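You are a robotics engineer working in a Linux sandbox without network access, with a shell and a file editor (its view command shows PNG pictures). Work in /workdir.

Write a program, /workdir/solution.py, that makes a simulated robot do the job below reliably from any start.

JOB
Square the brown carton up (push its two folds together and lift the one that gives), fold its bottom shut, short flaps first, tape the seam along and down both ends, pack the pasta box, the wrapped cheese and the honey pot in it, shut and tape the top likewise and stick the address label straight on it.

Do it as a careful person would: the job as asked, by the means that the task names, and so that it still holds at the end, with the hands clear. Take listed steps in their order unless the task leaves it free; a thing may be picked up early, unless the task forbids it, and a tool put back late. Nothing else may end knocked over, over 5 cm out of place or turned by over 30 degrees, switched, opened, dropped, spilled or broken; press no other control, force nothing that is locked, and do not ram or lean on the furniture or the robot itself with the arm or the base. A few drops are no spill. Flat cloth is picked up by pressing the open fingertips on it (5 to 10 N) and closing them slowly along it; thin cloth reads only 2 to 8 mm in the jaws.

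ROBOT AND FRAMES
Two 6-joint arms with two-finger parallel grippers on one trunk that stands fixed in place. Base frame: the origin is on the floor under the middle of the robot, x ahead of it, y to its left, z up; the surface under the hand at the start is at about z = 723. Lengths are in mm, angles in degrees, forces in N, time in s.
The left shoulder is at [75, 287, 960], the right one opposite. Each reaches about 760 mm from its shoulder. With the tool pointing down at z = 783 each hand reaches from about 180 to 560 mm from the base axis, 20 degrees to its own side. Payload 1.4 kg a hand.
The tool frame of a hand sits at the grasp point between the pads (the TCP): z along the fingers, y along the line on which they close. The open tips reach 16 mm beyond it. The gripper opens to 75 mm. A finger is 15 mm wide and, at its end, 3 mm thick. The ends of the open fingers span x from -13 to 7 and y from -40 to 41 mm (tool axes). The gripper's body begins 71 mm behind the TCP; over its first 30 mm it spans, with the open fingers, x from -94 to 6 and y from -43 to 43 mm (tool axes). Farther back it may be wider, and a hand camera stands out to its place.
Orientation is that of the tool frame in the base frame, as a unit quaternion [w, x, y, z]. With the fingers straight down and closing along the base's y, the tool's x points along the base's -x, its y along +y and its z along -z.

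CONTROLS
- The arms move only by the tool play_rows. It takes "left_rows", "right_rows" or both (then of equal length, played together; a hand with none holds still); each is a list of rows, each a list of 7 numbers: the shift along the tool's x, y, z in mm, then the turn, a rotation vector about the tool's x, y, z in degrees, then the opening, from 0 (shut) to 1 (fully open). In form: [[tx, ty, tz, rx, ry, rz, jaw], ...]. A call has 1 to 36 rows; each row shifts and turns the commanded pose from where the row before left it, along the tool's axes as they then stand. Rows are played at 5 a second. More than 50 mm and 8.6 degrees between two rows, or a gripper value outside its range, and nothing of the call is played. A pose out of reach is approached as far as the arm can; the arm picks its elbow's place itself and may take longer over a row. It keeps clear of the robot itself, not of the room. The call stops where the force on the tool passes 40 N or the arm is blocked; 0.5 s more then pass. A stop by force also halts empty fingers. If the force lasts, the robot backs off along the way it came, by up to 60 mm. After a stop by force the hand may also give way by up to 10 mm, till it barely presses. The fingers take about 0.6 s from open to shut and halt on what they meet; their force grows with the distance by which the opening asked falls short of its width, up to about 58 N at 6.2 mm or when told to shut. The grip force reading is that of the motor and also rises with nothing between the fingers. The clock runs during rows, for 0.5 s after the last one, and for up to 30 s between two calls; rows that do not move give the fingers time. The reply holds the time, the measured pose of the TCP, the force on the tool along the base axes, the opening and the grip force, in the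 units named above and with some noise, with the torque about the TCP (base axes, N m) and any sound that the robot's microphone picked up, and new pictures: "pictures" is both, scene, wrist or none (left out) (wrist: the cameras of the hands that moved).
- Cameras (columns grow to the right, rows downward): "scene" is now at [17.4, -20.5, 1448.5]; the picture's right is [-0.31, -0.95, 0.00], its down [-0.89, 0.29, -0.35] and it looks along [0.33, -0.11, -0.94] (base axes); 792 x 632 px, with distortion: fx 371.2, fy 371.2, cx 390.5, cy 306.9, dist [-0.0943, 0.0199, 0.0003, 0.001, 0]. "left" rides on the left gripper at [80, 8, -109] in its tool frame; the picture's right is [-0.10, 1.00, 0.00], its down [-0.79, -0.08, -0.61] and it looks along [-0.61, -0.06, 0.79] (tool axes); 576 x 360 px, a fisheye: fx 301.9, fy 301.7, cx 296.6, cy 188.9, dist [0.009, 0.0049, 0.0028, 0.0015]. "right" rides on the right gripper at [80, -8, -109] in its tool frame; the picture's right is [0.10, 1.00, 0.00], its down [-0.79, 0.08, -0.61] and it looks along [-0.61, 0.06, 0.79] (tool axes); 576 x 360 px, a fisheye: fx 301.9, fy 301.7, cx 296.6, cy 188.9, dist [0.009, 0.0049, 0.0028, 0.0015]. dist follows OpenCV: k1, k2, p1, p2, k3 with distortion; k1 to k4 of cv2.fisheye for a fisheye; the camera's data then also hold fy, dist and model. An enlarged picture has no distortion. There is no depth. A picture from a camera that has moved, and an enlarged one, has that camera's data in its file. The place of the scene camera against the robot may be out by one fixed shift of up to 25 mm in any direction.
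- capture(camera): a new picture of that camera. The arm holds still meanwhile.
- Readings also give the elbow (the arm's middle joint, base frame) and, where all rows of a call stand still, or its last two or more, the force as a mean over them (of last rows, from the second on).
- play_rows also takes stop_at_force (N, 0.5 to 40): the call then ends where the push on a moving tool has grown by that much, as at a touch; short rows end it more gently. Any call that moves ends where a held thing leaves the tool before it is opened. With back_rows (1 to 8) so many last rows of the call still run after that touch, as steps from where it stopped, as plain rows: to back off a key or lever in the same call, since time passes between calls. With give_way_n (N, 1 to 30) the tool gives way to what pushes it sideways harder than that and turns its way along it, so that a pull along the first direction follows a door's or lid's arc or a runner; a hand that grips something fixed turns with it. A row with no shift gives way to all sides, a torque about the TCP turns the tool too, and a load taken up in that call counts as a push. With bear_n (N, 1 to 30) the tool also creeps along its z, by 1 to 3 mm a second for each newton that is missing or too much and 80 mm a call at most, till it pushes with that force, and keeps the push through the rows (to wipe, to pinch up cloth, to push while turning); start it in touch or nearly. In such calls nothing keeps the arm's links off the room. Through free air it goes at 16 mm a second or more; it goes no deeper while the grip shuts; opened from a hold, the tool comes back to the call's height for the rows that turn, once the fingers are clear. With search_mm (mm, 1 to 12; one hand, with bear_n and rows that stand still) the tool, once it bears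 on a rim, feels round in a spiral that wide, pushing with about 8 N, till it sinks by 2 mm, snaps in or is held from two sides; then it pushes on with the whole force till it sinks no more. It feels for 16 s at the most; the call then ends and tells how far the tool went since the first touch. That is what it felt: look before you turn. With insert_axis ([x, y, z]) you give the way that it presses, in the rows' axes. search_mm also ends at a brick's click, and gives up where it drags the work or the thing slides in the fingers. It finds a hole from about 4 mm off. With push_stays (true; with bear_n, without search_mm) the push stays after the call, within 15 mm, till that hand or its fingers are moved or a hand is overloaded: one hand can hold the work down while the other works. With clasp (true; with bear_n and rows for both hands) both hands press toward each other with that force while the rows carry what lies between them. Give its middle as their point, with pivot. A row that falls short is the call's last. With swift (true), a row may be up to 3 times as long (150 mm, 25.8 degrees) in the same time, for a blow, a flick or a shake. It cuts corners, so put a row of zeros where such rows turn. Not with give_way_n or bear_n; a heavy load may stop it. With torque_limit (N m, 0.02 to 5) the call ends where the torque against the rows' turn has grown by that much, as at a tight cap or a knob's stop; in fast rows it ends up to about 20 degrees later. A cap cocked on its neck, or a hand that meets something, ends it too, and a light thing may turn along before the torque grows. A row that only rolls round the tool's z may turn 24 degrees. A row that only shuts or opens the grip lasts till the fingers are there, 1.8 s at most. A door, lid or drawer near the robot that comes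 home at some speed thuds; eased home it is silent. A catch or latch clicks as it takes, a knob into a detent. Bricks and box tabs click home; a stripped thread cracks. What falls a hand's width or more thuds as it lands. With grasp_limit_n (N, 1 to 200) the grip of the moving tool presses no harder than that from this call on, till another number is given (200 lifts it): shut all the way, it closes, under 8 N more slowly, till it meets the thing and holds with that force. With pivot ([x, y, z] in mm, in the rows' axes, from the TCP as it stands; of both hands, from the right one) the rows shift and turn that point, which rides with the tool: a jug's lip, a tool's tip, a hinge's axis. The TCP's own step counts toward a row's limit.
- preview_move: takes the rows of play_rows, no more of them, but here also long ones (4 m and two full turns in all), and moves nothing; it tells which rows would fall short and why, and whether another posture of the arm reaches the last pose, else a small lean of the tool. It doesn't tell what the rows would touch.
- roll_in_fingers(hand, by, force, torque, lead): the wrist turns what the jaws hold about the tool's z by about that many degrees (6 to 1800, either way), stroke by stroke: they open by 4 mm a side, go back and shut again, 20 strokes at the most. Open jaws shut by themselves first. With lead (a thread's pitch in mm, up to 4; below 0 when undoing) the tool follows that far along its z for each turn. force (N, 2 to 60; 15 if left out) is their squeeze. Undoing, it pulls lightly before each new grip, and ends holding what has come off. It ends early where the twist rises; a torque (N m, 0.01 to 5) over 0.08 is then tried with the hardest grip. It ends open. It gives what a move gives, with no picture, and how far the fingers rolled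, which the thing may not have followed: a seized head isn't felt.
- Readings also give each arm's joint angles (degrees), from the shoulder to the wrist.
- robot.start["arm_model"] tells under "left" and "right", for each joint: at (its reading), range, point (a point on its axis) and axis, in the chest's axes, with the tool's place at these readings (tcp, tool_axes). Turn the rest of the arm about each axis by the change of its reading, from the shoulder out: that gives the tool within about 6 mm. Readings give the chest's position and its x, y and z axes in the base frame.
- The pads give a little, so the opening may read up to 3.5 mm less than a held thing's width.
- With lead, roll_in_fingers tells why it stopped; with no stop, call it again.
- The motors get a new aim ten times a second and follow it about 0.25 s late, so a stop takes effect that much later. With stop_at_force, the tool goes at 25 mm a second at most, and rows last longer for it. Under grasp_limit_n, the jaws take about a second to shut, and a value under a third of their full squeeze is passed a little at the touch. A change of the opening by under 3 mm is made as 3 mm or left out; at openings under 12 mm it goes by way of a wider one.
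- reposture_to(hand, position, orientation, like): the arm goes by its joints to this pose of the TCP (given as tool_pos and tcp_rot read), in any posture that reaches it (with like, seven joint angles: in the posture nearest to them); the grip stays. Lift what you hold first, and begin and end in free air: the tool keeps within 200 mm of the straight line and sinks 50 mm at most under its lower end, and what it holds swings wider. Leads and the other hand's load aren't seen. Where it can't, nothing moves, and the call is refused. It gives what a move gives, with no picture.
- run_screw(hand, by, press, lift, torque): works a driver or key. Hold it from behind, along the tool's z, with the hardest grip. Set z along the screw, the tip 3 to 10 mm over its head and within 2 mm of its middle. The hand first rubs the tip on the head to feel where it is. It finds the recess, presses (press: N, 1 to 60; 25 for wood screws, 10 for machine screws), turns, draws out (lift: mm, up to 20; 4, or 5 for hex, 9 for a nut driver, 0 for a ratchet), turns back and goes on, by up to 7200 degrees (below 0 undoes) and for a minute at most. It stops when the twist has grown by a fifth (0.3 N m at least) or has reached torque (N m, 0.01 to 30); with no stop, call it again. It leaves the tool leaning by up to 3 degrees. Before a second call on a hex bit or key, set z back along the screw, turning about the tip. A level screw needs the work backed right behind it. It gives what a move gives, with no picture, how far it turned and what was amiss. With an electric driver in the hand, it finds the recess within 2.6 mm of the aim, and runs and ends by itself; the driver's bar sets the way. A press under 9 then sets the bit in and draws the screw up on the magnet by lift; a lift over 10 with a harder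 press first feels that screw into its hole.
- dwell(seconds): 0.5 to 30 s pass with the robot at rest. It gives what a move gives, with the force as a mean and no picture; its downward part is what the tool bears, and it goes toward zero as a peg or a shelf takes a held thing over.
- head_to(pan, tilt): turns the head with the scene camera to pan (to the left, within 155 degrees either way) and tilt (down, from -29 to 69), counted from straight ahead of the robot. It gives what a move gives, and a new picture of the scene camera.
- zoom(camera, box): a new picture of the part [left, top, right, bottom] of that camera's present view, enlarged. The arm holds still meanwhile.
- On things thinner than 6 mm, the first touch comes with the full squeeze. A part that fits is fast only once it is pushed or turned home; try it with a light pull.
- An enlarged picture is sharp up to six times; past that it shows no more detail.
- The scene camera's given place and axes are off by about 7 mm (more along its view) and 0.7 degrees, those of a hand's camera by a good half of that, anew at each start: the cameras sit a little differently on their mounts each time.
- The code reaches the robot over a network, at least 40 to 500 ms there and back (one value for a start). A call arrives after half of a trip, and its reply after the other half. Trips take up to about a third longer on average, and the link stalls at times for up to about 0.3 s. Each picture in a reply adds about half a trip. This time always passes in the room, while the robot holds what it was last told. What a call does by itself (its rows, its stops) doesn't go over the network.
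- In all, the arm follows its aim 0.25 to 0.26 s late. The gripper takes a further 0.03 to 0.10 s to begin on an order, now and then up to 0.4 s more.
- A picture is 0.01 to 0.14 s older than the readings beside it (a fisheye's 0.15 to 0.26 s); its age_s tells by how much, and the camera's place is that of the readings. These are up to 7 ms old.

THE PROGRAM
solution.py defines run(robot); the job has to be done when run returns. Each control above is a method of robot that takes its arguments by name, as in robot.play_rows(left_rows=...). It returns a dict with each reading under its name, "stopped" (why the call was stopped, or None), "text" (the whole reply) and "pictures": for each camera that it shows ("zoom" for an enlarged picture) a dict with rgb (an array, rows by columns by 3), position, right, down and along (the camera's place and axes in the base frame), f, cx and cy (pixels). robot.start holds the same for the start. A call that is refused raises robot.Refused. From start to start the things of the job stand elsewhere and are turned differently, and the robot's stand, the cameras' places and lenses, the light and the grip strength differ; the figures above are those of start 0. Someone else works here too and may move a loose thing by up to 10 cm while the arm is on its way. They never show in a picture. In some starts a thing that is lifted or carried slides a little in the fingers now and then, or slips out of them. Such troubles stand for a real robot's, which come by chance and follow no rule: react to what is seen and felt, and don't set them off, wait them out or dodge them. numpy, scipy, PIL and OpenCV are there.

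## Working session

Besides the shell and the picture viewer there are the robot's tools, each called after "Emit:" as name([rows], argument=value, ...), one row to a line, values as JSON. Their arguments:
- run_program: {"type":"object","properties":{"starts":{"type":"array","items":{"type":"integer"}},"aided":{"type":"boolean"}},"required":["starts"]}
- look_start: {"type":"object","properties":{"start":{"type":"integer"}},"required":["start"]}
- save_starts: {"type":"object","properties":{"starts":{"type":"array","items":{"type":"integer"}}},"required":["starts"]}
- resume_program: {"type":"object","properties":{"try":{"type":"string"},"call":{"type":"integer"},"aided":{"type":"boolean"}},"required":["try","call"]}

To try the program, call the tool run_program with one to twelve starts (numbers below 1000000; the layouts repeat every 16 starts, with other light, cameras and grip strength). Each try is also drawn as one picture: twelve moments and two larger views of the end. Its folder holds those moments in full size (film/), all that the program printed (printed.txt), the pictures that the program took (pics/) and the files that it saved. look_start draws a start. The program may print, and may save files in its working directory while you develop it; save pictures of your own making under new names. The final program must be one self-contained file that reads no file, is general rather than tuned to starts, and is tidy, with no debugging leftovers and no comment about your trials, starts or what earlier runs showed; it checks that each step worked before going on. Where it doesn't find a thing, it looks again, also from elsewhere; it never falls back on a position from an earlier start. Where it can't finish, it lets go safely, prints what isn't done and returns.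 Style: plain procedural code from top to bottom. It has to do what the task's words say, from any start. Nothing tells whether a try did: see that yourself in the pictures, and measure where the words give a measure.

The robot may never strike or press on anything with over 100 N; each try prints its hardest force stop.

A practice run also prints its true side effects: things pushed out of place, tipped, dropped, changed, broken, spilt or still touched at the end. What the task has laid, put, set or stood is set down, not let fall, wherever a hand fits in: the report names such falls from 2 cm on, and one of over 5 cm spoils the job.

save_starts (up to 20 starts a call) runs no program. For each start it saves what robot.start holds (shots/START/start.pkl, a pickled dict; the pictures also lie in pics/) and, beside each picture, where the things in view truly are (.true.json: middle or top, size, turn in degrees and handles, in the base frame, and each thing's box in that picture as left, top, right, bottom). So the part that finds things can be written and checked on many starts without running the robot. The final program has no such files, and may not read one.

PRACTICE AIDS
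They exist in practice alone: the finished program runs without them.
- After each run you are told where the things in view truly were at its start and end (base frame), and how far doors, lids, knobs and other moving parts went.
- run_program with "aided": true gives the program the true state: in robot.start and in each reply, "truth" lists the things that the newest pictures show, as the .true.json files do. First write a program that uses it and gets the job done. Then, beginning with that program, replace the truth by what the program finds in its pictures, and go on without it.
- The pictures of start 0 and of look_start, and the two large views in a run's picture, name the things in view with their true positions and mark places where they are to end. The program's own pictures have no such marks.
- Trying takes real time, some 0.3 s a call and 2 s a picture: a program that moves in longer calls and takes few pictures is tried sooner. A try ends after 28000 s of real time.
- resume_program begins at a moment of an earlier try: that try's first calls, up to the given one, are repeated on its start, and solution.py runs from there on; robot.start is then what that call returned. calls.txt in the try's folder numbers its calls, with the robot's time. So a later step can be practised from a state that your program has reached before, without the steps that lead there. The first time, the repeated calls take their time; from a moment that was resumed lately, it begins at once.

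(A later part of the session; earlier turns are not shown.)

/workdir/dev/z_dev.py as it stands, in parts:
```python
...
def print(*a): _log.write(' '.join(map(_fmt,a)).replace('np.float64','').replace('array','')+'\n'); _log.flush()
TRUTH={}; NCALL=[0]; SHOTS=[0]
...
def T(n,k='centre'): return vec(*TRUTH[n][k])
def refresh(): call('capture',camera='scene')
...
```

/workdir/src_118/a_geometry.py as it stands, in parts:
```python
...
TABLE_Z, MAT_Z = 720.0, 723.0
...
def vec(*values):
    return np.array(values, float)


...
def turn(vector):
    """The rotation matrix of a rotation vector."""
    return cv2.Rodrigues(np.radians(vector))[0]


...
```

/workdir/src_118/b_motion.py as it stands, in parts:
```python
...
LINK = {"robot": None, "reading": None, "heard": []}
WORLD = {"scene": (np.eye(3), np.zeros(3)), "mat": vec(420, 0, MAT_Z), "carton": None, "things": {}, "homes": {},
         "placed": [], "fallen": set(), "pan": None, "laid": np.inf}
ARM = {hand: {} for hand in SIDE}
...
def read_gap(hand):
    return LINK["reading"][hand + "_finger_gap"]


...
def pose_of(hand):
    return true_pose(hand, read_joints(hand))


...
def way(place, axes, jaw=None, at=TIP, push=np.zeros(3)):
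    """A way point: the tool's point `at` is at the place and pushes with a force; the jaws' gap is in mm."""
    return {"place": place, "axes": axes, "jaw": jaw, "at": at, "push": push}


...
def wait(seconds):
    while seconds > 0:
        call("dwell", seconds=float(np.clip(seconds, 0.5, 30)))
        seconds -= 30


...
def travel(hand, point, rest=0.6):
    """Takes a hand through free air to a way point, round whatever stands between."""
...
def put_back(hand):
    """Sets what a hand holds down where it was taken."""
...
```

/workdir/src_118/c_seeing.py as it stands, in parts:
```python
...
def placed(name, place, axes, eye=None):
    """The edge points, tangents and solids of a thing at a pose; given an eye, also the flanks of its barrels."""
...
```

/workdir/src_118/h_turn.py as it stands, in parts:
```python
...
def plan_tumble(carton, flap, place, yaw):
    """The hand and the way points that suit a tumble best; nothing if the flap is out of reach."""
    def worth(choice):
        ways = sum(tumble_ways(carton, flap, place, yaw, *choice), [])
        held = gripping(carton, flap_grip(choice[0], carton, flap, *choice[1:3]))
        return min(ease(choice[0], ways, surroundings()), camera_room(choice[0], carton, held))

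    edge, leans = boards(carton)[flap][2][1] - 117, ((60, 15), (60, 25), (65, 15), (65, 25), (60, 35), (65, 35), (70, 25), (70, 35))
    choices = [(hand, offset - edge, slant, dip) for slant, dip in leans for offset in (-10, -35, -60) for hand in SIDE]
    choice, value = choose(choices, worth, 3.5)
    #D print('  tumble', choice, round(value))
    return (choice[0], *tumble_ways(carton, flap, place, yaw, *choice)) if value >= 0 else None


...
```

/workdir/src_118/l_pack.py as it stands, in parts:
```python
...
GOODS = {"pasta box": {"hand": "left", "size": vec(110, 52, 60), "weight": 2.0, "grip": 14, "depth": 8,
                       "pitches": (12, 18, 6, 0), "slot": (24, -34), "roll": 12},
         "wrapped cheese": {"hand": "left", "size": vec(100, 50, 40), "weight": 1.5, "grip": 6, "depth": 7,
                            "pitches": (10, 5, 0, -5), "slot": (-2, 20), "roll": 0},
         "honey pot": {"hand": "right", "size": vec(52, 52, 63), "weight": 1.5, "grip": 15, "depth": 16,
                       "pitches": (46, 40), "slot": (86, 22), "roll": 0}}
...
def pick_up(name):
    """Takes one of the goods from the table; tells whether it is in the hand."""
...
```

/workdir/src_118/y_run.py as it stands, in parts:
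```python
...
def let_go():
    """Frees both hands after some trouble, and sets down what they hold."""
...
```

```bash
cd /workdir && cat dev/x11.py | head -30; cat > dev/x12.py <<'E'
def brief(tag,name='wrapped cheese'):
    h=GOODS[name]['hand']; refresh(); e=TRUTH[name]; p,R=pose_of(h)
    print('   ',tag,(R.T@(vec(*e['centre'])-p)).round(),'tilt',e.get('tilt'),'gap',read_gap(h),LINK['reading'][h+'_finger_force'],'z',round(p[2]),'t',round(LINK['reading']['clock']))
def probe():
    name='pasta box'
    if name not in WORLD['placed']:
        while not pick_up(name): pass
        home=WORLD['homes'][name]; place=vec(330,-20,TABLE_Z+14); WORLD['homes'][name]={**home,'place':place,'axes':np.eye(3),'solids':placed(name,place,np.eye(3))[2]}
        put_back('left'); WORLD['placed'].append(name)
    name='wrapped cheese'
    for k in range(5):
        try:
            if not any(pick_up(name) for _ in range(5)): break
            brief('lifted')
            foot,own=ARM['left']['load']['pose']
            travel('left',way(vec(410,60,926),turn(Z*10)@turn(-X*14)@turn(-Y*7)@own.T,0,foot)); brief('aloft')
            wait(4); brief('waited')
            put_back('left')
        except Trouble as t:
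            print('LOSS',t); brief('lost'); let_go()
E
python3 dev/mk.py plan=calibrate,survey,probe with=x12 head
```

```text
def probe():
    name='honey pot'; hand='right'; dice=np.random.default_rng(int(WORLD['things'][name]['place'][0]*7)); home=WORLD['things'][name]['place']
    for k in range(3):
      try:
        for n in range(5):
            got=pick_up(name); refresh(); e=TRUTH[name]; print('TRY',k,n,got,e['centre'],e['tilt'])
            if got: break
        else: return
        if k==2: put_back(hand); break
        L=ARM[hand]['load']; L.pop('up'); foot,own=L['pose']; best=None
        for _ in range(60):
            w=way(home+vec(dice.uniform(-10,40),dice.uniform(0,30),dice.uniform(30,45)),turn(Z*dice.uniform(-180,180))@turn(X*dice.uniform(-30,30))@turn(Y*dice.uniform(55,70))@own.T,0,foot); v=ease(hand,[w,shifted(w,60*Z)],obstacles())
            if best is None or v>best[0]: best=(v,w)
            if v>2: break
        travel(hand,shifted(best[1],60*Z)); move({hand:[best[1]]},rest=0.6); move({hand:[aim(hand,jaw=JAW_SPAN)]},rest=1.5); ARM[hand]['load']=None; WORLD['fallen'].add(name)
        move({hand:[aim(hand,80*Z)]}); park(); refresh(); e=TRUTH[name]; print('DROPPED',e['centre'],e['tilt'],e['yaw'])
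        stash('lying',picture=scene_picture(vec(*e['centre']),110),mat=WORLD['mat'])
      except Trouble as t: print('TR',name,t); let_go()
    park()
UNKNOWN swing_round value
```

```bash
cd /workdir && grep -n "#D.*value" src/h_turn.py; sed -i '/def swing_round/,$ s/choice, round(value)/choice/; /def swing_round/,$ s/choice, value/choice/' src/h_turn.py; sed -i 's/TABLE_Z+14/737/' dev/x12.py; python3 dev/mk.py plan=calibrate,survey,probe with=x12 head; grep -n "#D.*value" src/h_turn.py
```

```text
59:    #D print('  tumble', choice, round(value))
141:    #D print('  swing', choice, round(value))
59:    #D print('  tumble', choice, round(value))
```

Emit:
run_program(starts=[144,128,32,134,117,160], aided=true)

```text
start 144: the program ran to its end; ended at 500 s after 262 calls; force stops 0; side effects: none; picture: runs/119_start144/film.png
truly, at the start (base frame, mm): brown carton middle [355.0, -35.0, 725.0], turned -90.0 degrees; pasta box middle [340.0, 210.0, 750.0], turned -87.0 degrees; brown carton inside top [310.0, -35.0, 806.0], turned -90.0 degrees; wrapped cheese middle [230.0, 200.0, 740.0], turned -147.0 degrees; honey pot middle [317.0, -559.0, 751.0], turned -86.0 degrees; address label middle [480.0, 200.0, 795.0], turned -90.0 degrees; brown carton left bottom flap middle [268.0, 5.0, 731.0], turned to 0.0 degrees (shut 90.0, open 0.0); brown carton left wall middle [355.0, 5.0, 731.0], turned to 2.0 degrees (shut 90.0, open 0.0); brown carton back bottom flap middle [264.0, -195.0, 734.0], turned to 0.0 degrees (shut 90.0, open 0.0); brown carton back wall middle [355.0, -195.0, 734.0], turned to 178.0 degrees (shut 90.0, open 0.0); label feeder middle [506.0, 200.0, 757.0], turned -90.0 degrees; brown carton front bottom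 flap middle [264.0, -35.0, 725.0], turned to 0.0 degrees (shut 90.0, open 0.0); brown carton left top flap middle [442.0, 5.0, 731.0], turned to 0.0 degrees (shut 90.0, open 0.0); brown carton back top flap middle [446.0, -195.0, 734.0], turned to 0.0 degrees (shut 90.0, open 0.0); brown carton front top flap middle [446.0, -35.0, 725.0], turned to 0.0 degrees (shut 90.0, open 0.0); red tape gun middle [358.0, -420.0, 749.0], turned 0.0 degrees
truly, at the end (base frame, mm): brown carton middle [355.0, -35.0, 725.0], turned -90.0 degrees; pasta box middle [328.0, -17.0, 764.0], turned -1.0 degrees; brown carton inside top [310.0, -35.0, 806.0], turned -90.0 degrees; wrapped cheese middle [220.0, 287.0, 740.0], turned -135.0 degrees; honey pot middle [317.0, -559.0, 751.0], turned -86.0 degrees; address label middle [480.0, 200.0, 795.0], turned -90.0 degrees; label feeder middle [506.0, 200.0, 757.0], turned -90.0 degrees; brown carton left bottom flap middle [268.0, 5.0, 731.0], turned to 0.1 degrees (shut 90.0, open 0.0); brown carton left wall middle [355.0, 5.0, 731.0], turned to 2.0 degrees (shut 90.0, open 0.0); red tape gun middle [358.0, -420.0, 749.0], turned 0.0 degrees; brown carton left top flap middle [442.0, 5.0, 731.0], turned to 0.0 degrees (shut 90.0, open 0.0); brown carton front bottom flap middle [264.0, -35.0, 725.0], turned to 0.0 degrees (shut 90.0, open 0.0); brown carton front top flap middle [446.0, -35.0, 725.0], turned to 0.0 degrees (shut 90.0, open 0.0); carton leaflet middle [649.0, -425.0, 853.0], turned -90.0 degrees; brown carton right wall middle [355.0, -235.0, 728.0], turned to 2.0 degrees (shut 90.0, open 0.0); brown carton right bottom flap middle [267.0, -235.0, 728.0], turned to -0.0 degrees (shut 90.0, open 0.0)
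truly, parts that move: brown carton left bottom flap turns from 90 (shut) to 0 (open) degrees: 0 at the start, 0 to 0.1 on the way, 0.1 at the end; brown carton left wall turns from 90 (shut) to 0 (open) degrees: 2 at the start, 2 to 2 on the way, 2 at the end; brown carton back bottom flap turns from 90 (shut) to 0 (open) degrees: 0 at the start, 0 to 0 on the way, 0 at the end; brown carton back wall turns from 90 (shut) to 0 (open) degrees: 178 at the start, 178 to 178 on the way, 178 at the end; brown carton front bottom flap turns from 90 (shut) to 0 (open) degrees: 0 at the start, 0 to 0 on the way, 0 at the end; brown carton left top flap turns from 90 (shut) to 0 (open) degrees: 0 at the start, 0 to 0 on the way, 0 at the end; brown carton back top flap turns from 90 (shut) to 0 (open) degrees: 0 at the start, 0 to 0 on the way, 0 at the end; brown carton front top flap turns from 90 (shut) to 0 (open) degrees: 0 at the start, 0 to 0 on the way, 0 at the end

start 128: the program ran to its end; ended at 448 s after 241 calls; force stops 0; side effects: none; picture: runs/119_start128/film.png
truly, at the start (base frame, mm): brown carton middle [355.0, -35.0, 725.0], turned -90.0 degrees; pasta box middle [340.0, 210.0, 750.0], turned -87.0 degrees; brown carton inside top [310.0, -35.0, 806.0], turned -90.0 degrees; wrapped cheese middle [230.0, 200.0, 740.0], turned -147.0 degrees; honey pot middle [317.0, -559.0, 751.0], turned -86.0 degrees; address label middle [480.0, 200.0, 795.0], turned -90.0 degrees; brown carton back bottom flap middle [264.0, -195.0, 734.0], turned to 0.0 degrees (shut 90.0, open 0.0); brown carton back wall middle [355.0, -195.0, 734.0], turned to 178.0 degrees (shut 90.0, open 0.0); brown carton front bottom flap middle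 [264.0, -35.0, 725.0], turned to 0.0 degrees (shut 90.0, open 0.0); brown carton left bottom flap middle [268.0, 5.0, 731.0], turned to 0.0 degrees (shut 90.0, open 0.0); brown carton left wall middle [355.0, 5.0, 731.0], turned to 2.0 degrees (shut 90.0, open 0.0); brown carton back top flap middle [446.0, -195.0, 734.0], turned to 0.0 degrees (shut 90.0, open 0.0); brown carton front top flap middle [446.0, -35.0, 725.0], turned to 0.0 degrees (shut 90.0, open 0.0); brown carton left top flap middle [442.0, 5.0, 731.0], turned to 0.0 degrees (shut 90.0, open 0.0); red tape gun middle [358.0, -420.0, 749.0], turned 0.0 degrees; label feeder middle [506.0, 200.0, 757.0], turned -90.0 degrees
truly, at the end (base frame, mm): brown carton middle [355.0, -35.0, 725.0], turned -90.0 degrees; pasta box middle [326.0, -14.0, 764.0], turned 0.0 degrees; brown carton inside top [310.0, -35.0, 806.0], turned -90.0 degrees; wrapped cheese middle [211.0, 245.0, 740.0], turned -148.0 degrees; honey pot middle [317.0, -559.0, 751.0], turned -86.0 degrees; address label middle [480.0, 200.0, 795.0], turned -90.0 degrees; brown carton left bottom flap middle [268.0, 5.0, 731.0], turned to 0.1 degrees (shut 90.0, open 0.0); label feeder middle [506.0, 200.0, 757.0], turned -90.0 degrees; red tape gun middle [358.0, -420.0, 749.0], turned 0.0 degrees; brown carton left wall middle [355.0, 5.0, 731.0], turned to 2.0 degrees (shut 90.0, open 0.0); brown carton front bottom flap middle [264.0, -35.0, 725.0], turned to 0.0 degrees (shut 90.0, open 0.0); brown carton left top flap middle [442.0, 5.0, 731.0], turned to 0.0 degrees (shut 90.0, open 0.0); brown carton front top flap middle [446.0, -35.0, 725.0], turned to 0.0 degrees (shut 90.0, open 0.0); carton leaflet middle [649.0, -425.0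, 853.0], turned -90.0 degrees; brown carton right wall middle [355.0, -235.0, 728.0], turned to 2.0 degrees (shut 90.0, open 0.0); brown carton right bottom flap middle [267.0, -235.0, 728.0], turned to -0.0 degrees (shut 90.0, open 0.0)
truly, parts that move: brown carton back bottom flap turns from 90 (shut) to 0 (open) degrees: 0 at the start, 0 to 0 on the way, 0 at the end; brown carton back wall turns from 90 (shut) to 0 (open) degrees: 178 at the start, 178 to 178 on the way, 178 at the end; brown carton front bottom flap turns from 90 (shut) to 0 (open) degrees: 0 at the start, 0 to 0 on the way, 0 at the end; brown carton left bottom flap turns from 90 (shut) to 0 (open) degrees: 0 at the start, 0 to 0.1 on the way, 0.1 at the end; brown carton left wall turns from 90 (shut) to 0 (open) degrees: 2 at the start, 2 to 2 on the way, 2 at the end; brown carton back top flap turns from 90 (shut) to 0 (open) degrees: 0 at the start, 0 to 0 on the way, 0 at the end; brown carton front top flap turns from 90 (shut) to 0 (open) degrees: 0 at the start, 0 to 0 on the way, 0 at the end; brown carton left top flap turns from 90 (shut) to 0 (open) degrees: 0 at the start, 0 to 0 on the way, 0 at the end

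start 32: the program ran to its end; ended at 409 s after 225 calls; force stops 0; side effects: none; picture: runs/119_start32/film.png
truly, at the start (base frame, mm): brown carton middle [355.0, -35.0, 725.0], turned -90.0 degrees; pasta box middle [340.0, 210.0, 750.0], turned -87.0 degrees; brown carton inside top [310.0, -35.0, 806.0], turned -90.0 degrees; wrapped cheese middle [230.0, 200.0, 740.0], turned -147.0 degrees; honey pot middle [317.0, -559.0, 751.0], turned -86.0 degrees; address label middle [480.0, 200.0, 795.0], turned -90.0 degrees; brown carton back wall middle [355.0, -195.0, 734.0], turned to 178.0 degrees (shut 90.0, open 0.0); brown carton back bottom flap middle [264.0, -195.0, 734.0], turned to 0.0 degrees (shut 90.0, open 0.0); brown carton front bottom flap middle [264.0, -35.0, 725.0], turned to 0.0 degrees (shut 90.0, open 0.0); brown carton left bottom flap middle [268.0, 5.0, 731.0], turned to 0.0 degrees (shut 90.0, open 0.0); brown carton left wall middle [355.0, 5.0, 731.0], turned to 2.0 degrees (shut 90.0, open 0.0); brown carton back top flap middle [446.0, -195.0, 734.0], turned to 0.0 degrees (shut 90.0, open 0.0); brown carton front top flap middle [446.0, -35.0, 725.0], turned to 0.0 degrees (shut 90.0, open 0.0); brown carton left top flap middle [442.0, 5.0, 731.0], turned to 0.0 degrees (shut 90.0, open 0.0); label feeder middle [506.0, 200.0, 757.0], turned -90.0 degrees; red tape gun middle [358.0, -420.0, 749.0], turned 0.0 degrees
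truly, at the end (base frame, mm): brown carton middle [355.0, -35.0, 725.0], turned -90.0 degrees; pasta box middle [327.0, -16.0, 764.0], turned 0.0 degrees; brown carton inside top [310.0, -35.0, 806.0], turned -90.0 degrees; wrapped cheese middle [263.0, 167.0, 740.0], turned -149.0 degrees; honey pot middle [317.0, -559.0, 751.0], turned -86.0 degrees; address label middle [480.0, 200.0, 795.0], turned -90.0 degrees; brown carton left bottom flap middle [268.0, 5.0, 731.0], turned to 0.1 degrees (shut 90.0, open 0.0); brown carton left wall middle [355.0, 5.0, 731.0], turned to 2.0 degrees (shut 90.0, open 0.0); label feeder middle [506.0, 200.0, 757.0], turned -90.0 degrees; brown carton front bottom flap middle [264.0, -35.0, 725.0], turned to 0.0 degrees (shut 90.0, open 0.0); brown carton left top flap middle [442.0, 5.0, 731.0], turned to 0.0 degrees (shut 90.0, open 0.0); brown carton front top flap middle [446.0, -35.0, 725.0], turned to 0.0 degrees (shut 90.0, open 0.0); red tape gun middle [358.0, -420.0, 749.0], turned 0.0 degrees; brown carton back bottom flap middle [264.0, -195.0, 734.0], turned to 0.0 degrees (shut 90.0, open 0.0); brown carton back wall middle [355.0, -195.0, 734.0], turned to 178.0 degrees (shut 90.0, open 0.0); carton leaflet middle [649.0, -425.0, 853.0], turned -90.0 degrees
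truly, parts that move: brown carton back wall turns from 90 (shut) to 0 (open) degrees: 178 at the start, 178 to 178 on the way, 178 at the end; brown carton back bottom flap turns from 90 (shut) to 0 (open) degrees: 0 at the start, 0 to 0 on the way, 0 at the end; brown carton front bottom flap turns from 90 (shut) to 0 (open) degrees: 0 at the start, 0 to 0 on the way, 0 at the end; brown carton left bottom flap turns from 90 (shut) to 0 (open) degrees: 0 at the start, 0 to 0.1 on the way, 0.1 at the end; brown carton left wall turns from 90 (shut) to 0 (open) degrees: 2 at the start, 2 to 2 on the way, 2 at the end; brown carton back top flap turns from 90 (shut) to 0 (open) degrees: 0 at the start, 0 to 0 on the way, 0 at the end; brown carton front top flap turns from 90 (shut) to 0 (open) degrees: 0 at the start, 0 to 0 on the way, 0 at the end; brown carton left top flap turns from 90 (shut) to 0 (open) degrees: 0 at the start, 0 to 0 on the way, 0 at the end

start 134: the program ran to its end; ended at 552 s after 235 calls; force stops 0; side effects: none; picture: runs/119_start134/film.png
truly, at the start (base frame, mm): brown carton middle [367.0, 33.0, 725.0], turned -83.0 degrees; pasta box middle [402.0, 379.0, 750.0], turned 109.0 degrees; brown carton inside top [323.0, 27.0, 806.0], turned -83.0 degrees; wrapped cheese middle [277.0, 313.0, 740.0], turned -92.0 degrees; honey pot middle [313.0, -483.0, 751.0], turned 83.0 degrees; address label middle [539.0, 347.0, 795.0], turned -113.0 degrees; brown carton back bottom flap middle [295.0, -137.0, 734.0], turned to 0.0 degrees (shut 90.0, open 0.0); brown carton front bottom flap middle [277.0, 22.0, 725.0], turned to 0.0 degrees (shut 90.0, open 0.0); brown carton left bottom flap middle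 [276.0, 62.0, 731.0], turned to 0.0 degrees (shut 90.0, open 0.0); brown carton back wall middle [386.0, -126.0, 734.0], turned to 178.0 degrees (shut 90.0, open 0.0); brown carton left wall middle [362.0, 72.0, 731.0], turned to 2.0 degrees (shut 90.0, open 0.0); label feeder middle [563.0, 337.0, 757.0], turned -113.0 degrees; brown carton left top flap middle [449.0, 83.0, 731.0], turned to 0.0 degrees (shut 90.0, open 0.0); brown carton back top flap middle [477.0, -115.0, 734.0], turned to 0.0 degrees (shut 90.0, open 0.0); brown carton front top flap middle [458.0, 43.0, 725.0], turned to 0.0 degrees (shut 90.0, open 0.0); red tape gun middle [418.0, -326.0, 749.0], turned -1.0 degrees
truly, at the end (base frame, mm): brown carton middle [367.0, 33.0, 725.0], turned -83.0 degrees; pasta box middle [327.0, -19.0, 766.0], turned -180.0 degrees; brown carton inside top [323.0, 27.0, 806.0], turned -83.0 degrees; wrapped cheese middle [278.0, 312.0, 740.0], turned -91.0 degrees; honey pot middle [313.0, -483.0, 751.0], turned 83.0 degrees; address label middle [539.0, 347.0, 795.0], turned -113.0 degrees; brown carton left wall middle [362.0, 72.0, 731.0], turned to 2.0 degrees (shut 90.0, open 0.0); label feeder middle [563.0, 337.0, 757.0], turned -113.0 degrees; brown carton left bottom flap middle [276.0, 62.0, 731.0], turned to 0.0 degrees (shut 90.0, open 0.0); brown carton left top flap middle [449.0, 83.0, 731.0], turned to 0.0 degrees (shut 90.0, open 0.0); brown carton front bottom flap middle [277.0, 22.0, 725.0], turned to 0.0 degrees (shut 90.0, open 0.0); brown carton front top flap middle [458.0, 43.0, 725.0], turned to 0.0 degrees (shut 90.0, open 0.0); red tape gun middle [418.0, -326.0, 749.0], turned -1.0 degrees; brown carton right bottom flap middle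 [304.0, -176.0, 728.0], turned to -0.0 degrees (shut 90.0, open 0.0)
truly, parts that move: brown carton back bottom flap turns from 90 (shut) to 0 (open) degrees: 0 at the start, 0 to 0 on the way, 0 at the end; brown carton front bottom flap turns from 90 (shut) to 0 (open) degrees: 0 at the start, 0 to 0 on the way, 0 at the end; brown carton left bottom flap turns from 90 (shut) to 0 (open) degrees: 0 at the start, 0 to 0 on the way, 0 at the end; brown carton back wall turns from 90 (shut) to 0 (open) degrees: 178 at the start, 178 to 178 on the way, 178 at the end; brown carton left wall turns from 90 (shut) to 0 (open) degrees: 2 at the start, 2 to 2 on the way, 2 at the end; brown carton left top flap turns from 90 (shut) to 0 (open) degrees: 0 at the start, 0 to 0 on the way, 0 at the end; brown carton back top flap turns from 90 (shut) to 0 (open) degrees: 0 at the start, 0 to 0 on the way, 0 at the end; brown carton front top flap turns from 90 (shut) to 0 (open) degrees: 0 at the start, 0 to 0 on the way, 0 at the end

start 117: the program ran to its end; ended at 445 s after 234 calls; force stops 0; side effects: none; picture: runs/119_start117/film.png
truly, at the start (base frame, mm): brown carton middle [347.0, 25.0, 725.0], turned -69.0 degrees; pasta box middle [386.0, 385.0, 750.0], turned -60.0 degrees; brown carton inside top [306.0, 9.0, 806.0], turned -69.0 degrees; wrapped cheese middle [281.0, 316.0, 740.0], turned -72.0 degrees; honey pot middle [280.0, -481.0, 751.0], turned 53.0 degrees; address label middle [569.0, 311.0, 795.0], turned -81.0 degrees; brown carton left top flap middle [414.0, 94.0, 731.0], turned to 0.0 degrees (shut 90.0, open 0.0); brown carton left wall middle [333.0, 62.0, 731.0], turned to 2.0 degrees (shut 90.0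, open 0.0); brown carton back bottom flap middle [321.0, -157.0, 734.0], turned to 0.0 degrees (shut 90.0, open 0.0); brown carton front bottom flap middle [262.0, -8.0, 725.0], turned to 0.0 degrees (shut 90.0, open 0.0); brown carton front top flap middle [432.0, 58.0, 725.0], turned to 0.0 degrees (shut 90.0, open 0.0); brown carton left bottom flap middle [251.0, 30.0, 731.0], turned to 0.0 degrees (shut 90.0, open 0.0); brown carton back wall middle [406.0, -124.0, 734.0], turned to 178.0 degrees (shut 90.0, open 0.0); label feeder middle [595.0, 315.0, 757.0], turned -81.0 degrees; brown carton back top flap middle [491.0, -91.0, 734.0], turned to 0.0 degrees (shut 90.0, open 0.0); red tape gun middle [411.0, -343.0, 749.0], turned -4.0 degrees
truly, at the end (base frame, mm): pasta box middle [332.0, -14.0, 766.0], turned 0.0 degrees; brown carton inside top [306.0, 9.0, 806.0], turned -69.0 degrees; wrapped cheese middle [286.0, 319.0, 740.0], turned -73.0 degrees; honey pot middle [280.0, -481.0, 751.0], turned 53.0 degrees; address label middle [569.0, 311.0, 795.0], turned -81.0 degrees; brown carton left top flap middle [414.0, 94.0, 731.0], turned to 0.0 degrees (shut 90.0, open 0.0); brown carton left wall middle [333.0, 62.0, 731.0], turned to 2.0 degrees (shut 90.0, open 0.0); label feeder middle [595.0, 315.0, 757.0], turned -81.0 degrees; brown carton front top flap middle [432.0, 58.0, 725.0], turned to 0.0 degrees (shut 90.0, open 0.0); brown carton left bottom flap middle [251.0, 30.0, 731.0], turned to 0.1 degrees (shut 90.0, open 0.0); red tape gun middle [411.0, -343.0, 749.0], turned -4.0 degrees; brown carton front bottom flap middle [262.0, -8.0, 725.0], turned to 0.0 degrees (shut 90.0, open 0.0); brown carton right bottom flap middle [339.0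, -193.0, 728.0], turned to -0.0 degrees (shut 90.0, open 0.0)
truly, parts that move: brown carton left top flap turns from 90 (shut) to 0 (open) degrees: 0 at the start, 0 to 0 on the way, 0 at the end; brown carton left wall turns from 90 (shut) to 0 (open) degrees: 2 at the start, 2 to 2 on the way, 2 at the end; brown carton back bottom flap turns from 90 (shut) to 0 (open) degrees: 0 at the start, 0 to 0.1 on the way, 0.1 at the end; brown carton front bottom flap turns from 90 (shut) to 0 (open) degrees: 0 at the start, 0 to 0 on the way, 0 at the end; brown carton front top flap turns from 90 (shut) to 0 (open) degrees: 0 at the start, 0 to 0 on the way, 0 at the end; brown carton left bottom flap turns from 90 (shut) to 0 (open) degrees: 0 at the start, 0 to 0.1 on the way, 0.1 at the end; brown carton back wall turns from 90 (shut) to 0 (open) degrees: 178 at the start, 178 to 178 on the way, 178 at the end; brown carton back top flap turns from 90 (shut) to 0 (open) degrees: 0 at the start, 0 to 0 on the way, 0 at the end

start 160: the program ran to its end; ended at 392 s after 215 calls; force stops 0; side effects: none; picture: runs/119_start160/film.png
truly, at the start (base frame, mm): pasta box middle [340.0, 210.0, 750.0], turned -87.0 degrees; brown carton inside top [310.0, -35.0, 806.0], turned -90.0 degrees; wrapped cheese middle [230.0, 200.0, 740.0], turned -147.0 degrees; honey pot middle [317.0, -559.0, 751.0], turned -86.0 degrees; address label middle [480.0, 200.0, 795.0], turned -90.0 degrees; brown carton left wall middle [355.0, 5.0, 731.0], turned to 2.0 degrees (shut 90.0, open 0.0); brown carton left bottom flap middle [268.0, 5.0, 731.0], turned to 0.0 degrees (shut 90.0, open 0.0); brown carton back bottom flap middle [264.0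, -195.0, 734.0], turned to 0.0 degrees (shut 90.0, open 0.0); brown carton back wall middle [355.0, -195.0, 734.0], turned to 178.0 degrees (shut 90.0, open 0.0); brown carton front bottom flap middle [264.0, -35.0, 725.0], turned to 0.0 degrees (shut 90.0, open 0.0); brown carton left top flap middle [442.0, 5.0, 731.0], turned to 0.0 degrees (shut 90.0, open 0.0); label feeder middle [506.0, 200.0, 757.0], turned -90.0 degrees; brown carton back top flap middle [446.0, -195.0, 734.0], turned to 0.0 degrees (shut 90.0, open 0.0); brown carton front top flap middle [446.0, -35.0, 725.0], turned to 0.0 degrees (shut 90.0, open 0.0); red tape gun middle [358.0, -420.0, 749.0], turned 0.0 degrees
truly, at the end (base frame, mm): brown carton middle [355.0, -35.0, 725.0], turned -90.0 degrees; pasta box middle [329.0, -18.0, 764.0], turned -1.0 degrees; brown carton inside top [310.0, -35.0, 806.0], turned -90.0 degrees; wrapped cheese middle [259.0, 179.0, 740.0], turned -147.0 degrees; honey pot middle [317.0, -559.0, 751.0], turned -86.0 degrees; address label middle [480.0, 200.0, 795.0], turned -90.0 degrees; brown carton left bottom flap middle [268.0, 5.0, 731.0], turned to 0.1 degrees (shut 90.0, open 0.0); brown carton left wall middle [355.0, 5.0, 731.0], turned to 2.0 degrees (shut 90.0, open 0.0); label feeder middle [506.0, 200.0, 757.0], turned -90.0 degrees; brown carton front bottom flap middle [264.0, -35.0, 725.0], turned to 0.0 degrees (shut 90.0, open 0.0); brown carton left top flap middle [442.0, 5.0, 731.0], turned to 0.0 degrees (shut 90.0, open 0.0); brown carton front top flap middle [446.0, -35.0, 725.0], turned to 0.0 degrees (shut 90.0, open 0.0); red tape gun middle [358.0, -420.0, 749.0], turned 0.0 degrees; brown carton back bottom flap middle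 [264.0, -195.0, 734.0], turned to 0.0 degrees (shut 90.0, open 0.0); carton leaflet middle [649.0, -425.0, 853.0], turned -90.0 degrees; brown carton back wall middle [355.0, -195.0, 734.0], turned to 178.0 degrees (shut 90.0, open 0.0)
truly, parts that move: brown carton left wall turns from 90 (shut) to 0 (open) degrees: 2 at the start, 2 to 2 on the way, 2 at the end; brown carton left bottom flap turns from 90 (shut) to 0 (open) degrees: 0 at the start, 0 to 0.1 on the way, 0.1 at the end; brown carton back bottom flap turns from 90 (shut) to 0 (open) degrees: 0 at the start, 0 to 0 on the way, 0 at the end; brown carton back wall turns from 90 (shut) to 0 (open) degrees: 178 at the start, 178 to 178 on the way, 178 at the end; brown carton front bottom flap turns from 90 (shut) to 0 (open) degrees: 0 at the start, 0 to 0 on the way, 0 at the end; brown carton left top flap turns from 90 (shut) to 0 (open) degrees: 0 at the start, 0 to 0 on the way, 0 at the end; brown carton back top flap turns from 90 (shut) to 0 (open) degrees: 0 at the start, 0 to 0 on the way, 0 at the end; brown carton front top flap turns from 90 (shut) to 0 (open) degrees: 0 at the start, 0 to 0 on the way, 0 at the end
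```

```bash
cd /workdir && ls && cmp solution.py solution_118.py; grep -h "lifted \[\|aloft\|waited\|LOSS\|lost\|grasp wrapped\|nudge\|  grip" runs/119_start*/log.txt | cut -c1-130 | head -120
```

```text
dev
pics
runs
shots
solution.py
solution_117.py
solution_118.py
src
src_101
src_102
src_109
src_111
src_113
src_117
src_118
start0
summ.py
solution.py solution_118.py differ: byte 22299, line 532
  grip #79 51.2 [ 0. -0.  0.] 13.6 | [376. -50. 730.] yaw -69 wall 2 B 0 -0 0 0 T 0 -0 0 0
  grasp wrapped cheese -72.2 10 0 28.2
  grip #102 49.9 [ 0.  0. -0.] 5.7 | [376. -50. 730.] yaw -69 wall 2 B 0 -0 0 0 T 0 -0 0 0
    lifted [ 2.  2. 13.] tilt 0 gap 49.9 5.1 z 830 t 191
    aloft [-2.  4. 13.] tilt 16 gap 49.9 6.0 z 958 t 197
    waited [-2.  3. 13.] tilt 16 gap 49.9 5.9 z 958 t 202
  grasp wrapped cheese -72.6 10 0 29.1
  grip #131 49.9 [ 0.  0. -0.] 6.2 | [376. -50. 730.] yaw -69 wall 2 B 0 -0 0 0 T 0 -0 0 0
    lifted [ 2.  2. 13.] tilt 0 gap 49.9 6.1 z 832 t 247
    aloft [-1.  4. 14.] tilt 16 gap 49.9 5.9 z 957 t 254
    waited [-1.  4. 14.] tilt 16 gap 49.9 5.5 z 957 t 258
  grasp wrapped cheese -72.5 10 0 28.8
  grip #159 49.9 [ 1. -2. -2.] 8.9 | [376. -50. 730.] yaw -69 wall 2 B 0 -0 0 0 T 0 -0 0 0
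    lifted [ 5.  3. 17.] tilt 2 gap 49.9 7.7 z 831 t 302
    aloft [ 0.  4. 17.] tilt 17 gap 49.9 8.5 z 958 t 309
    waited [-1.  4. 17.] tilt 17 gap 49.9 8.4 z 958 t 313
  grasp wrapped cheese -72.8 10 0 29.0
  grip #187 49.9 [-0.  0. -1.] 6.0 | [376. -50. 730.] yaw -69 wall 2 B 0 -0 0 0 T 0 -0 0 0
    lifted [ 1.  1. 12.] tilt 0 gap 49.9 5.6 z 830 t 357
    aloft [-1.  4. 19.] tilt 16 gap 49.9 6.0 z 957 t 363
    waited [-1.  3. 18.] tilt 16 gap 49.9 5.4 z 957 t 368
  grasp wrapped cheese -72.8 10 0 29.2
  grip #218 49.9 [ 1. -0.  1.] 5.7 | [376. -50. 730.] yaw -69 wall 2 B 0 -0 0 0 T 0 -0 0 0
    lifted [ 5.  2. 28.] tilt 1 gap 49.9 5.2 z 834 t 415
    aloft [ 2.  4. 28.] tilt 17 gap 49.9 5.0 z 960 t 422
    waited [ 1.  3. 29.] tilt 17 gap 49.9 5.2 z 960 t 427
  grip #81 51.1 [-0. -0. -1.] 12.8 | [ 355. -115.  730.] yaw -90 wall 2 B 0 -0 0 0 T 0 -0 0 0
  grasp wrapped cheese 32.5 -5 -24 -0.7
  nudge (3, 35) 6.4
  grasp wrapped cheese 31.6 -5 -16 6.1
  grip #116 55.9 [ 0. -1. -1.] 6.9 | [ 355. -115.  730.] yaw -90 wall 2 B 0 -0 0 0 T 0 -0 0 0
LOSS the left hand has lost its hold
    lost [-6. -9. 54.] tilt 0 gap 0.0 40.4 z 795 t 234
  grasp wrapped cheese 31.7 -5 -16 5.2
  grip #140 55.7 [ 0. -0.  1.] 9.4 | [ 355. -115.  730.] yaw -90 wall 2 B 0 -0 0 0 T 0 -0 0 0
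LOSS the left hand has lost its hold
    lost [-10. -11.  62.] tilt 0 gap 0.0 7.8 z 804 t 273
  grasp wrapped cheese 28.8 -5 -24 6.9
  grip #162 58.9 [ 2. -1. -1.] 4.9 | [ 355. -115.  730.] yaw -90 wall 2 B 0 -0 0 0 T 0 -0 0 0
    lifted [ -5. -13.  93.] tilt 0 gap 0.0 36.0 z 830 t 311
    aloft [148. 219. 164.] tilt 0 gap 0.0 36.1 z 958 t 317
    waited [148. 219. 163.] tilt 0 gap 0.0 35.9 z 958 t 322
  grasp wrapped cheese 31.8 -5 0 -3.6
  nudge (3, 35) 1.9
  grip #197 50.0 [-1. -1. -0.] 6.3 | [ 355. -115.  730.] yaw -90 wall 2 B 0 -0 0 0 T 0 -0 0 0
    lifted [-1.  4. 13.] tilt 0 gap 50.0 6.5 z 831 t 367
    aloft [-1.  6. 12.] tilt 15 gap 50.0 5.7 z 957 t 372
    waited [-1.  7. 12.] tilt 15 gap 50.0 6.1 z 957 t 377
  grasp wrapped cheese 31.9 -5 0 -3.6
  nudge (3, 35) 1.0
  grip #225 50.0 [ 1. -1. -1.] 6.5 | [ 355. -115.  730.] yaw -90 wall 2 B 0 -0 0 0 T 0 -0 0 0
    lifted [ 0.  5. 13.] tilt 0 gap 50.0 6.6 z 831 t 419
    aloft [ 2.  7. 12.] tilt 15 gap 50.0 6.0 z 957 t 425
    waited [ 2.  6. 12.] tilt 15 gap 50.0 5.3 z 957 t 430
  grip #79 51.3 [ 0. -1.  1.] 11.1 | [376. -46. 730.] yaw -83 wall 2 B 0 -0 0 0 T 0 -0 0 0
  grasp wrapped cheese 88.7 10 0 28.3
  grip #102 50.1 [ 0. -0. -1.] 5.9 | [377. -46. 730.] yaw -83 wall 2 B 0 -0 0 0 T 0 -0 0 0
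    lifted [ 6.  2. 12.] tilt 0 gap 50.1 6.1 z 831 t 244
    aloft [ 5.  1. 14.] tilt 15 gap 50.1 5.7 z 958 t 252
    waited [ 5. -0. 13.] tilt 15 gap 50.1 7.0 z 958 t 258
  grasp wrapped cheese 89.0 10 0 28.2
  grip #131 50.1 [-0.  1. -1.] 6.2 | [377. -46. 730.] yaw -83 wall 2 B 0 -0 0 0 T 0 -0 0 0
    lifted [ 6.  2. 12.] tilt 0 gap 50.1 5.9 z 831 t 311
    aloft [ 7.  1. 13.] tilt 16 gap 50.1 6.3 z 957 t 320
    waited [ 6. -0. 13.] tilt 16 gap 50.1 6.3 z 958 t 326
  grasp wrapped cheese 89.0 10 0 28.3
  grip #159 50.1 [ 1.  1. -0.] 5.8 | [377. -46. 730.] yaw -83 wall 2 B 0 -0 0 0 T 0 -0 0 0
    lifted [ 6.  2. 14.] tilt 0 gap 50.1 7.1 z 833 t 377
    aloft [ 6.  0. 14.] tilt 15 gap 50.1 6.7 z 957 t 386
    waited [ 6. -0. 15.] tilt 15 gap 50.1 6.1 z 957 t 391
  grasp wrapped cheese 89.3 10 0 28.0
  grip #187 50.1 [ 1. -0. -1.] 6.5 | [377. -46. 730.] yaw -83 wall 2 B 0 -0 0 0 T 0 -0 0 0
    lifted [ 5.  2. 14.] tilt 0 gap 50.1 6.6 z 831 t 442
    aloft [ 5.  0. 14.] tilt 15 gap 50.1 6.2 z 956 t 451
    waited [ 4. -0. 14.] tilt 15 gap 50.1 6.3 z 956 t 457
  grasp wrapped cheese 89.1 10 0 28.2
  grip #218 50.1 [1. 2. 0.] 5.8 | [377. -46. 730.] yaw -83 wall 2 B 0 -0 0 0 T 0 -0 0 0
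    lifted [ 7.  2. 14.] tilt 0 gap 50.1 6.5 z 832 t 513
    aloft [ 7. -0. 15.] tilt 15 gap 50.1 6.0 z 956 t 522
    waited [ 7.  0. 15.] tilt 15 gap 50.1 6.7 z 957 t 528
  grip #83 51.1 [-2.  0. -0.] 13.5 | [ 355. -115.  730.] yaw -90 wall 2 B 0 -0 0 0 T 0 -0 0 0
  grasp wrapped cheese 33.1 -5 -24 -0.9
  nudge (3, 35) 6.1
  grasp wrapped cheese 31.4 -5 -8 6.9
  grip #114 52.2 [ 1. -0. -0.] 8.6 | [ 355. -115.  730.] yaw -90 wall 2 B 0 -0 0 0 T 0 -0 0 0
    lifted [-0.  0. 19.] tilt 4 gap 50.8 6.3 z 830 t 237
    aloft [-1.  2. 25.] tilt 16 gap 49.9 6.4 z 961 t 242
    waited [ 0.  2. 25.] tilt 16 gap 49.9 6.1 z 961 t 247
  grasp wrapped cheese 31.5 -5 -8 6.7
  grip #143 52.4 [ 2.  0. -0.] 6.5 | [ 355. -115.  730.] yaw -90 wall 2 B 0 -0 0 0 T 0 -0 0 0
    lifted [ 0.  0. 19.] tilt 2 gap 51.3 6.5 z 831 t 291
    aloft [ 1.  1. 19.] tilt 21 gap 51.3 7.0 z 961 t 296
    waited [ 1.  1. 19.] tilt 21 gap 51.3 6.5 z 961 t 301
  grasp wrapped cheese 31.4 -5 -8 7.1
  grip #175 52.2 [ 1. -1. -2.] 7.2 | [ 355. -115.  730.] yaw -90 wall 2 B 0 -0 0 0 T 0 -0 0 0
    lifted [-2.  0. 22.] tilt 2 gap 50.8 6.2 z 830 t 349
    aloft [-0.  2. 22.] tilt 20 gap 50.8 6.4 z 957 t 354
    waited [-1.  2. 21.] tilt 20 gap 50.8 6.2 z 957 t 359
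  grasp wrapped cheese 30.8 -5 -8 7.6
  grip #206 52.4 [ 1. -1. -0.] 8.0 | [ 355. -115.  730.] yaw -90 wall 2 B 0 -0 0 0 T 0 -0 0 0
LOSS the left hand has lost its hold
    lost [-10.  -7.  71.] tilt 0 gap 0.0 32.0 z 812 t 408
  grasp wrapped cheese 29.9 -5 0 6.0
  grasp wrapped cheese 27.7 -5 -24 4.3
  grip #239 59.1 [ 1. -0. -1.] 6.0 | [ 355. -115.  730.] yaw -90 wall 2 B 0 -0 0 0 T 0 -0 0 0
    lifted [ -7. -15.  93.] tilt 0 gap 0.0 10.5 z 832 t 466
    aloft [140. 279. 149.] tilt 0 gap 0.0 11.1 z 960 t 473
    waited [140. 279. 150.] tilt 0 gap 0.0 10.7 z 960 t 478
  grip #79 51.2 [-1. -0.  0.] 14.0 | [ 355. -115.  730.] yaw -90 wall 2 B 0 -0 0 0 T 0 -0 0 0
  grasp wrapped cheese 33.4 -5 -24 0.7
  nudge (3, 35) 4.3
  grasp wrapped cheese 32.4 -5 -8 5.9
  grip #110 52.2 [-0. -0. -1.] 9.4 | [ 355. -115.  730.] yaw -90 wall 2 B 0 -0 0 0 T 0 -0 0 0
    lifted [-0. -0. 18.] tilt 5 gap 50.6 7.0 z 832 t 219
    aloft [ 0.  1. 18.] tilt 18 gap 50.6 6.5 z 958 t 223
    waited [ 0.  1. 18.] tilt 18 gap 50.6 6.1 z 958 t 228
  grasp wrapped cheese 32.8 -5 -8 5.3
  grip #138 52.5 [-0. -1. -1.] 6.0 | [ 355. -115.  730.] yaw -90 wall 2 B 0 -0 0 0 T 0 -0 0 0
LOSS the left hand has lost its hold
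    lost [-6. -7. 56.] tilt 0 gap 0.0 25.9 z 797 t 270
```

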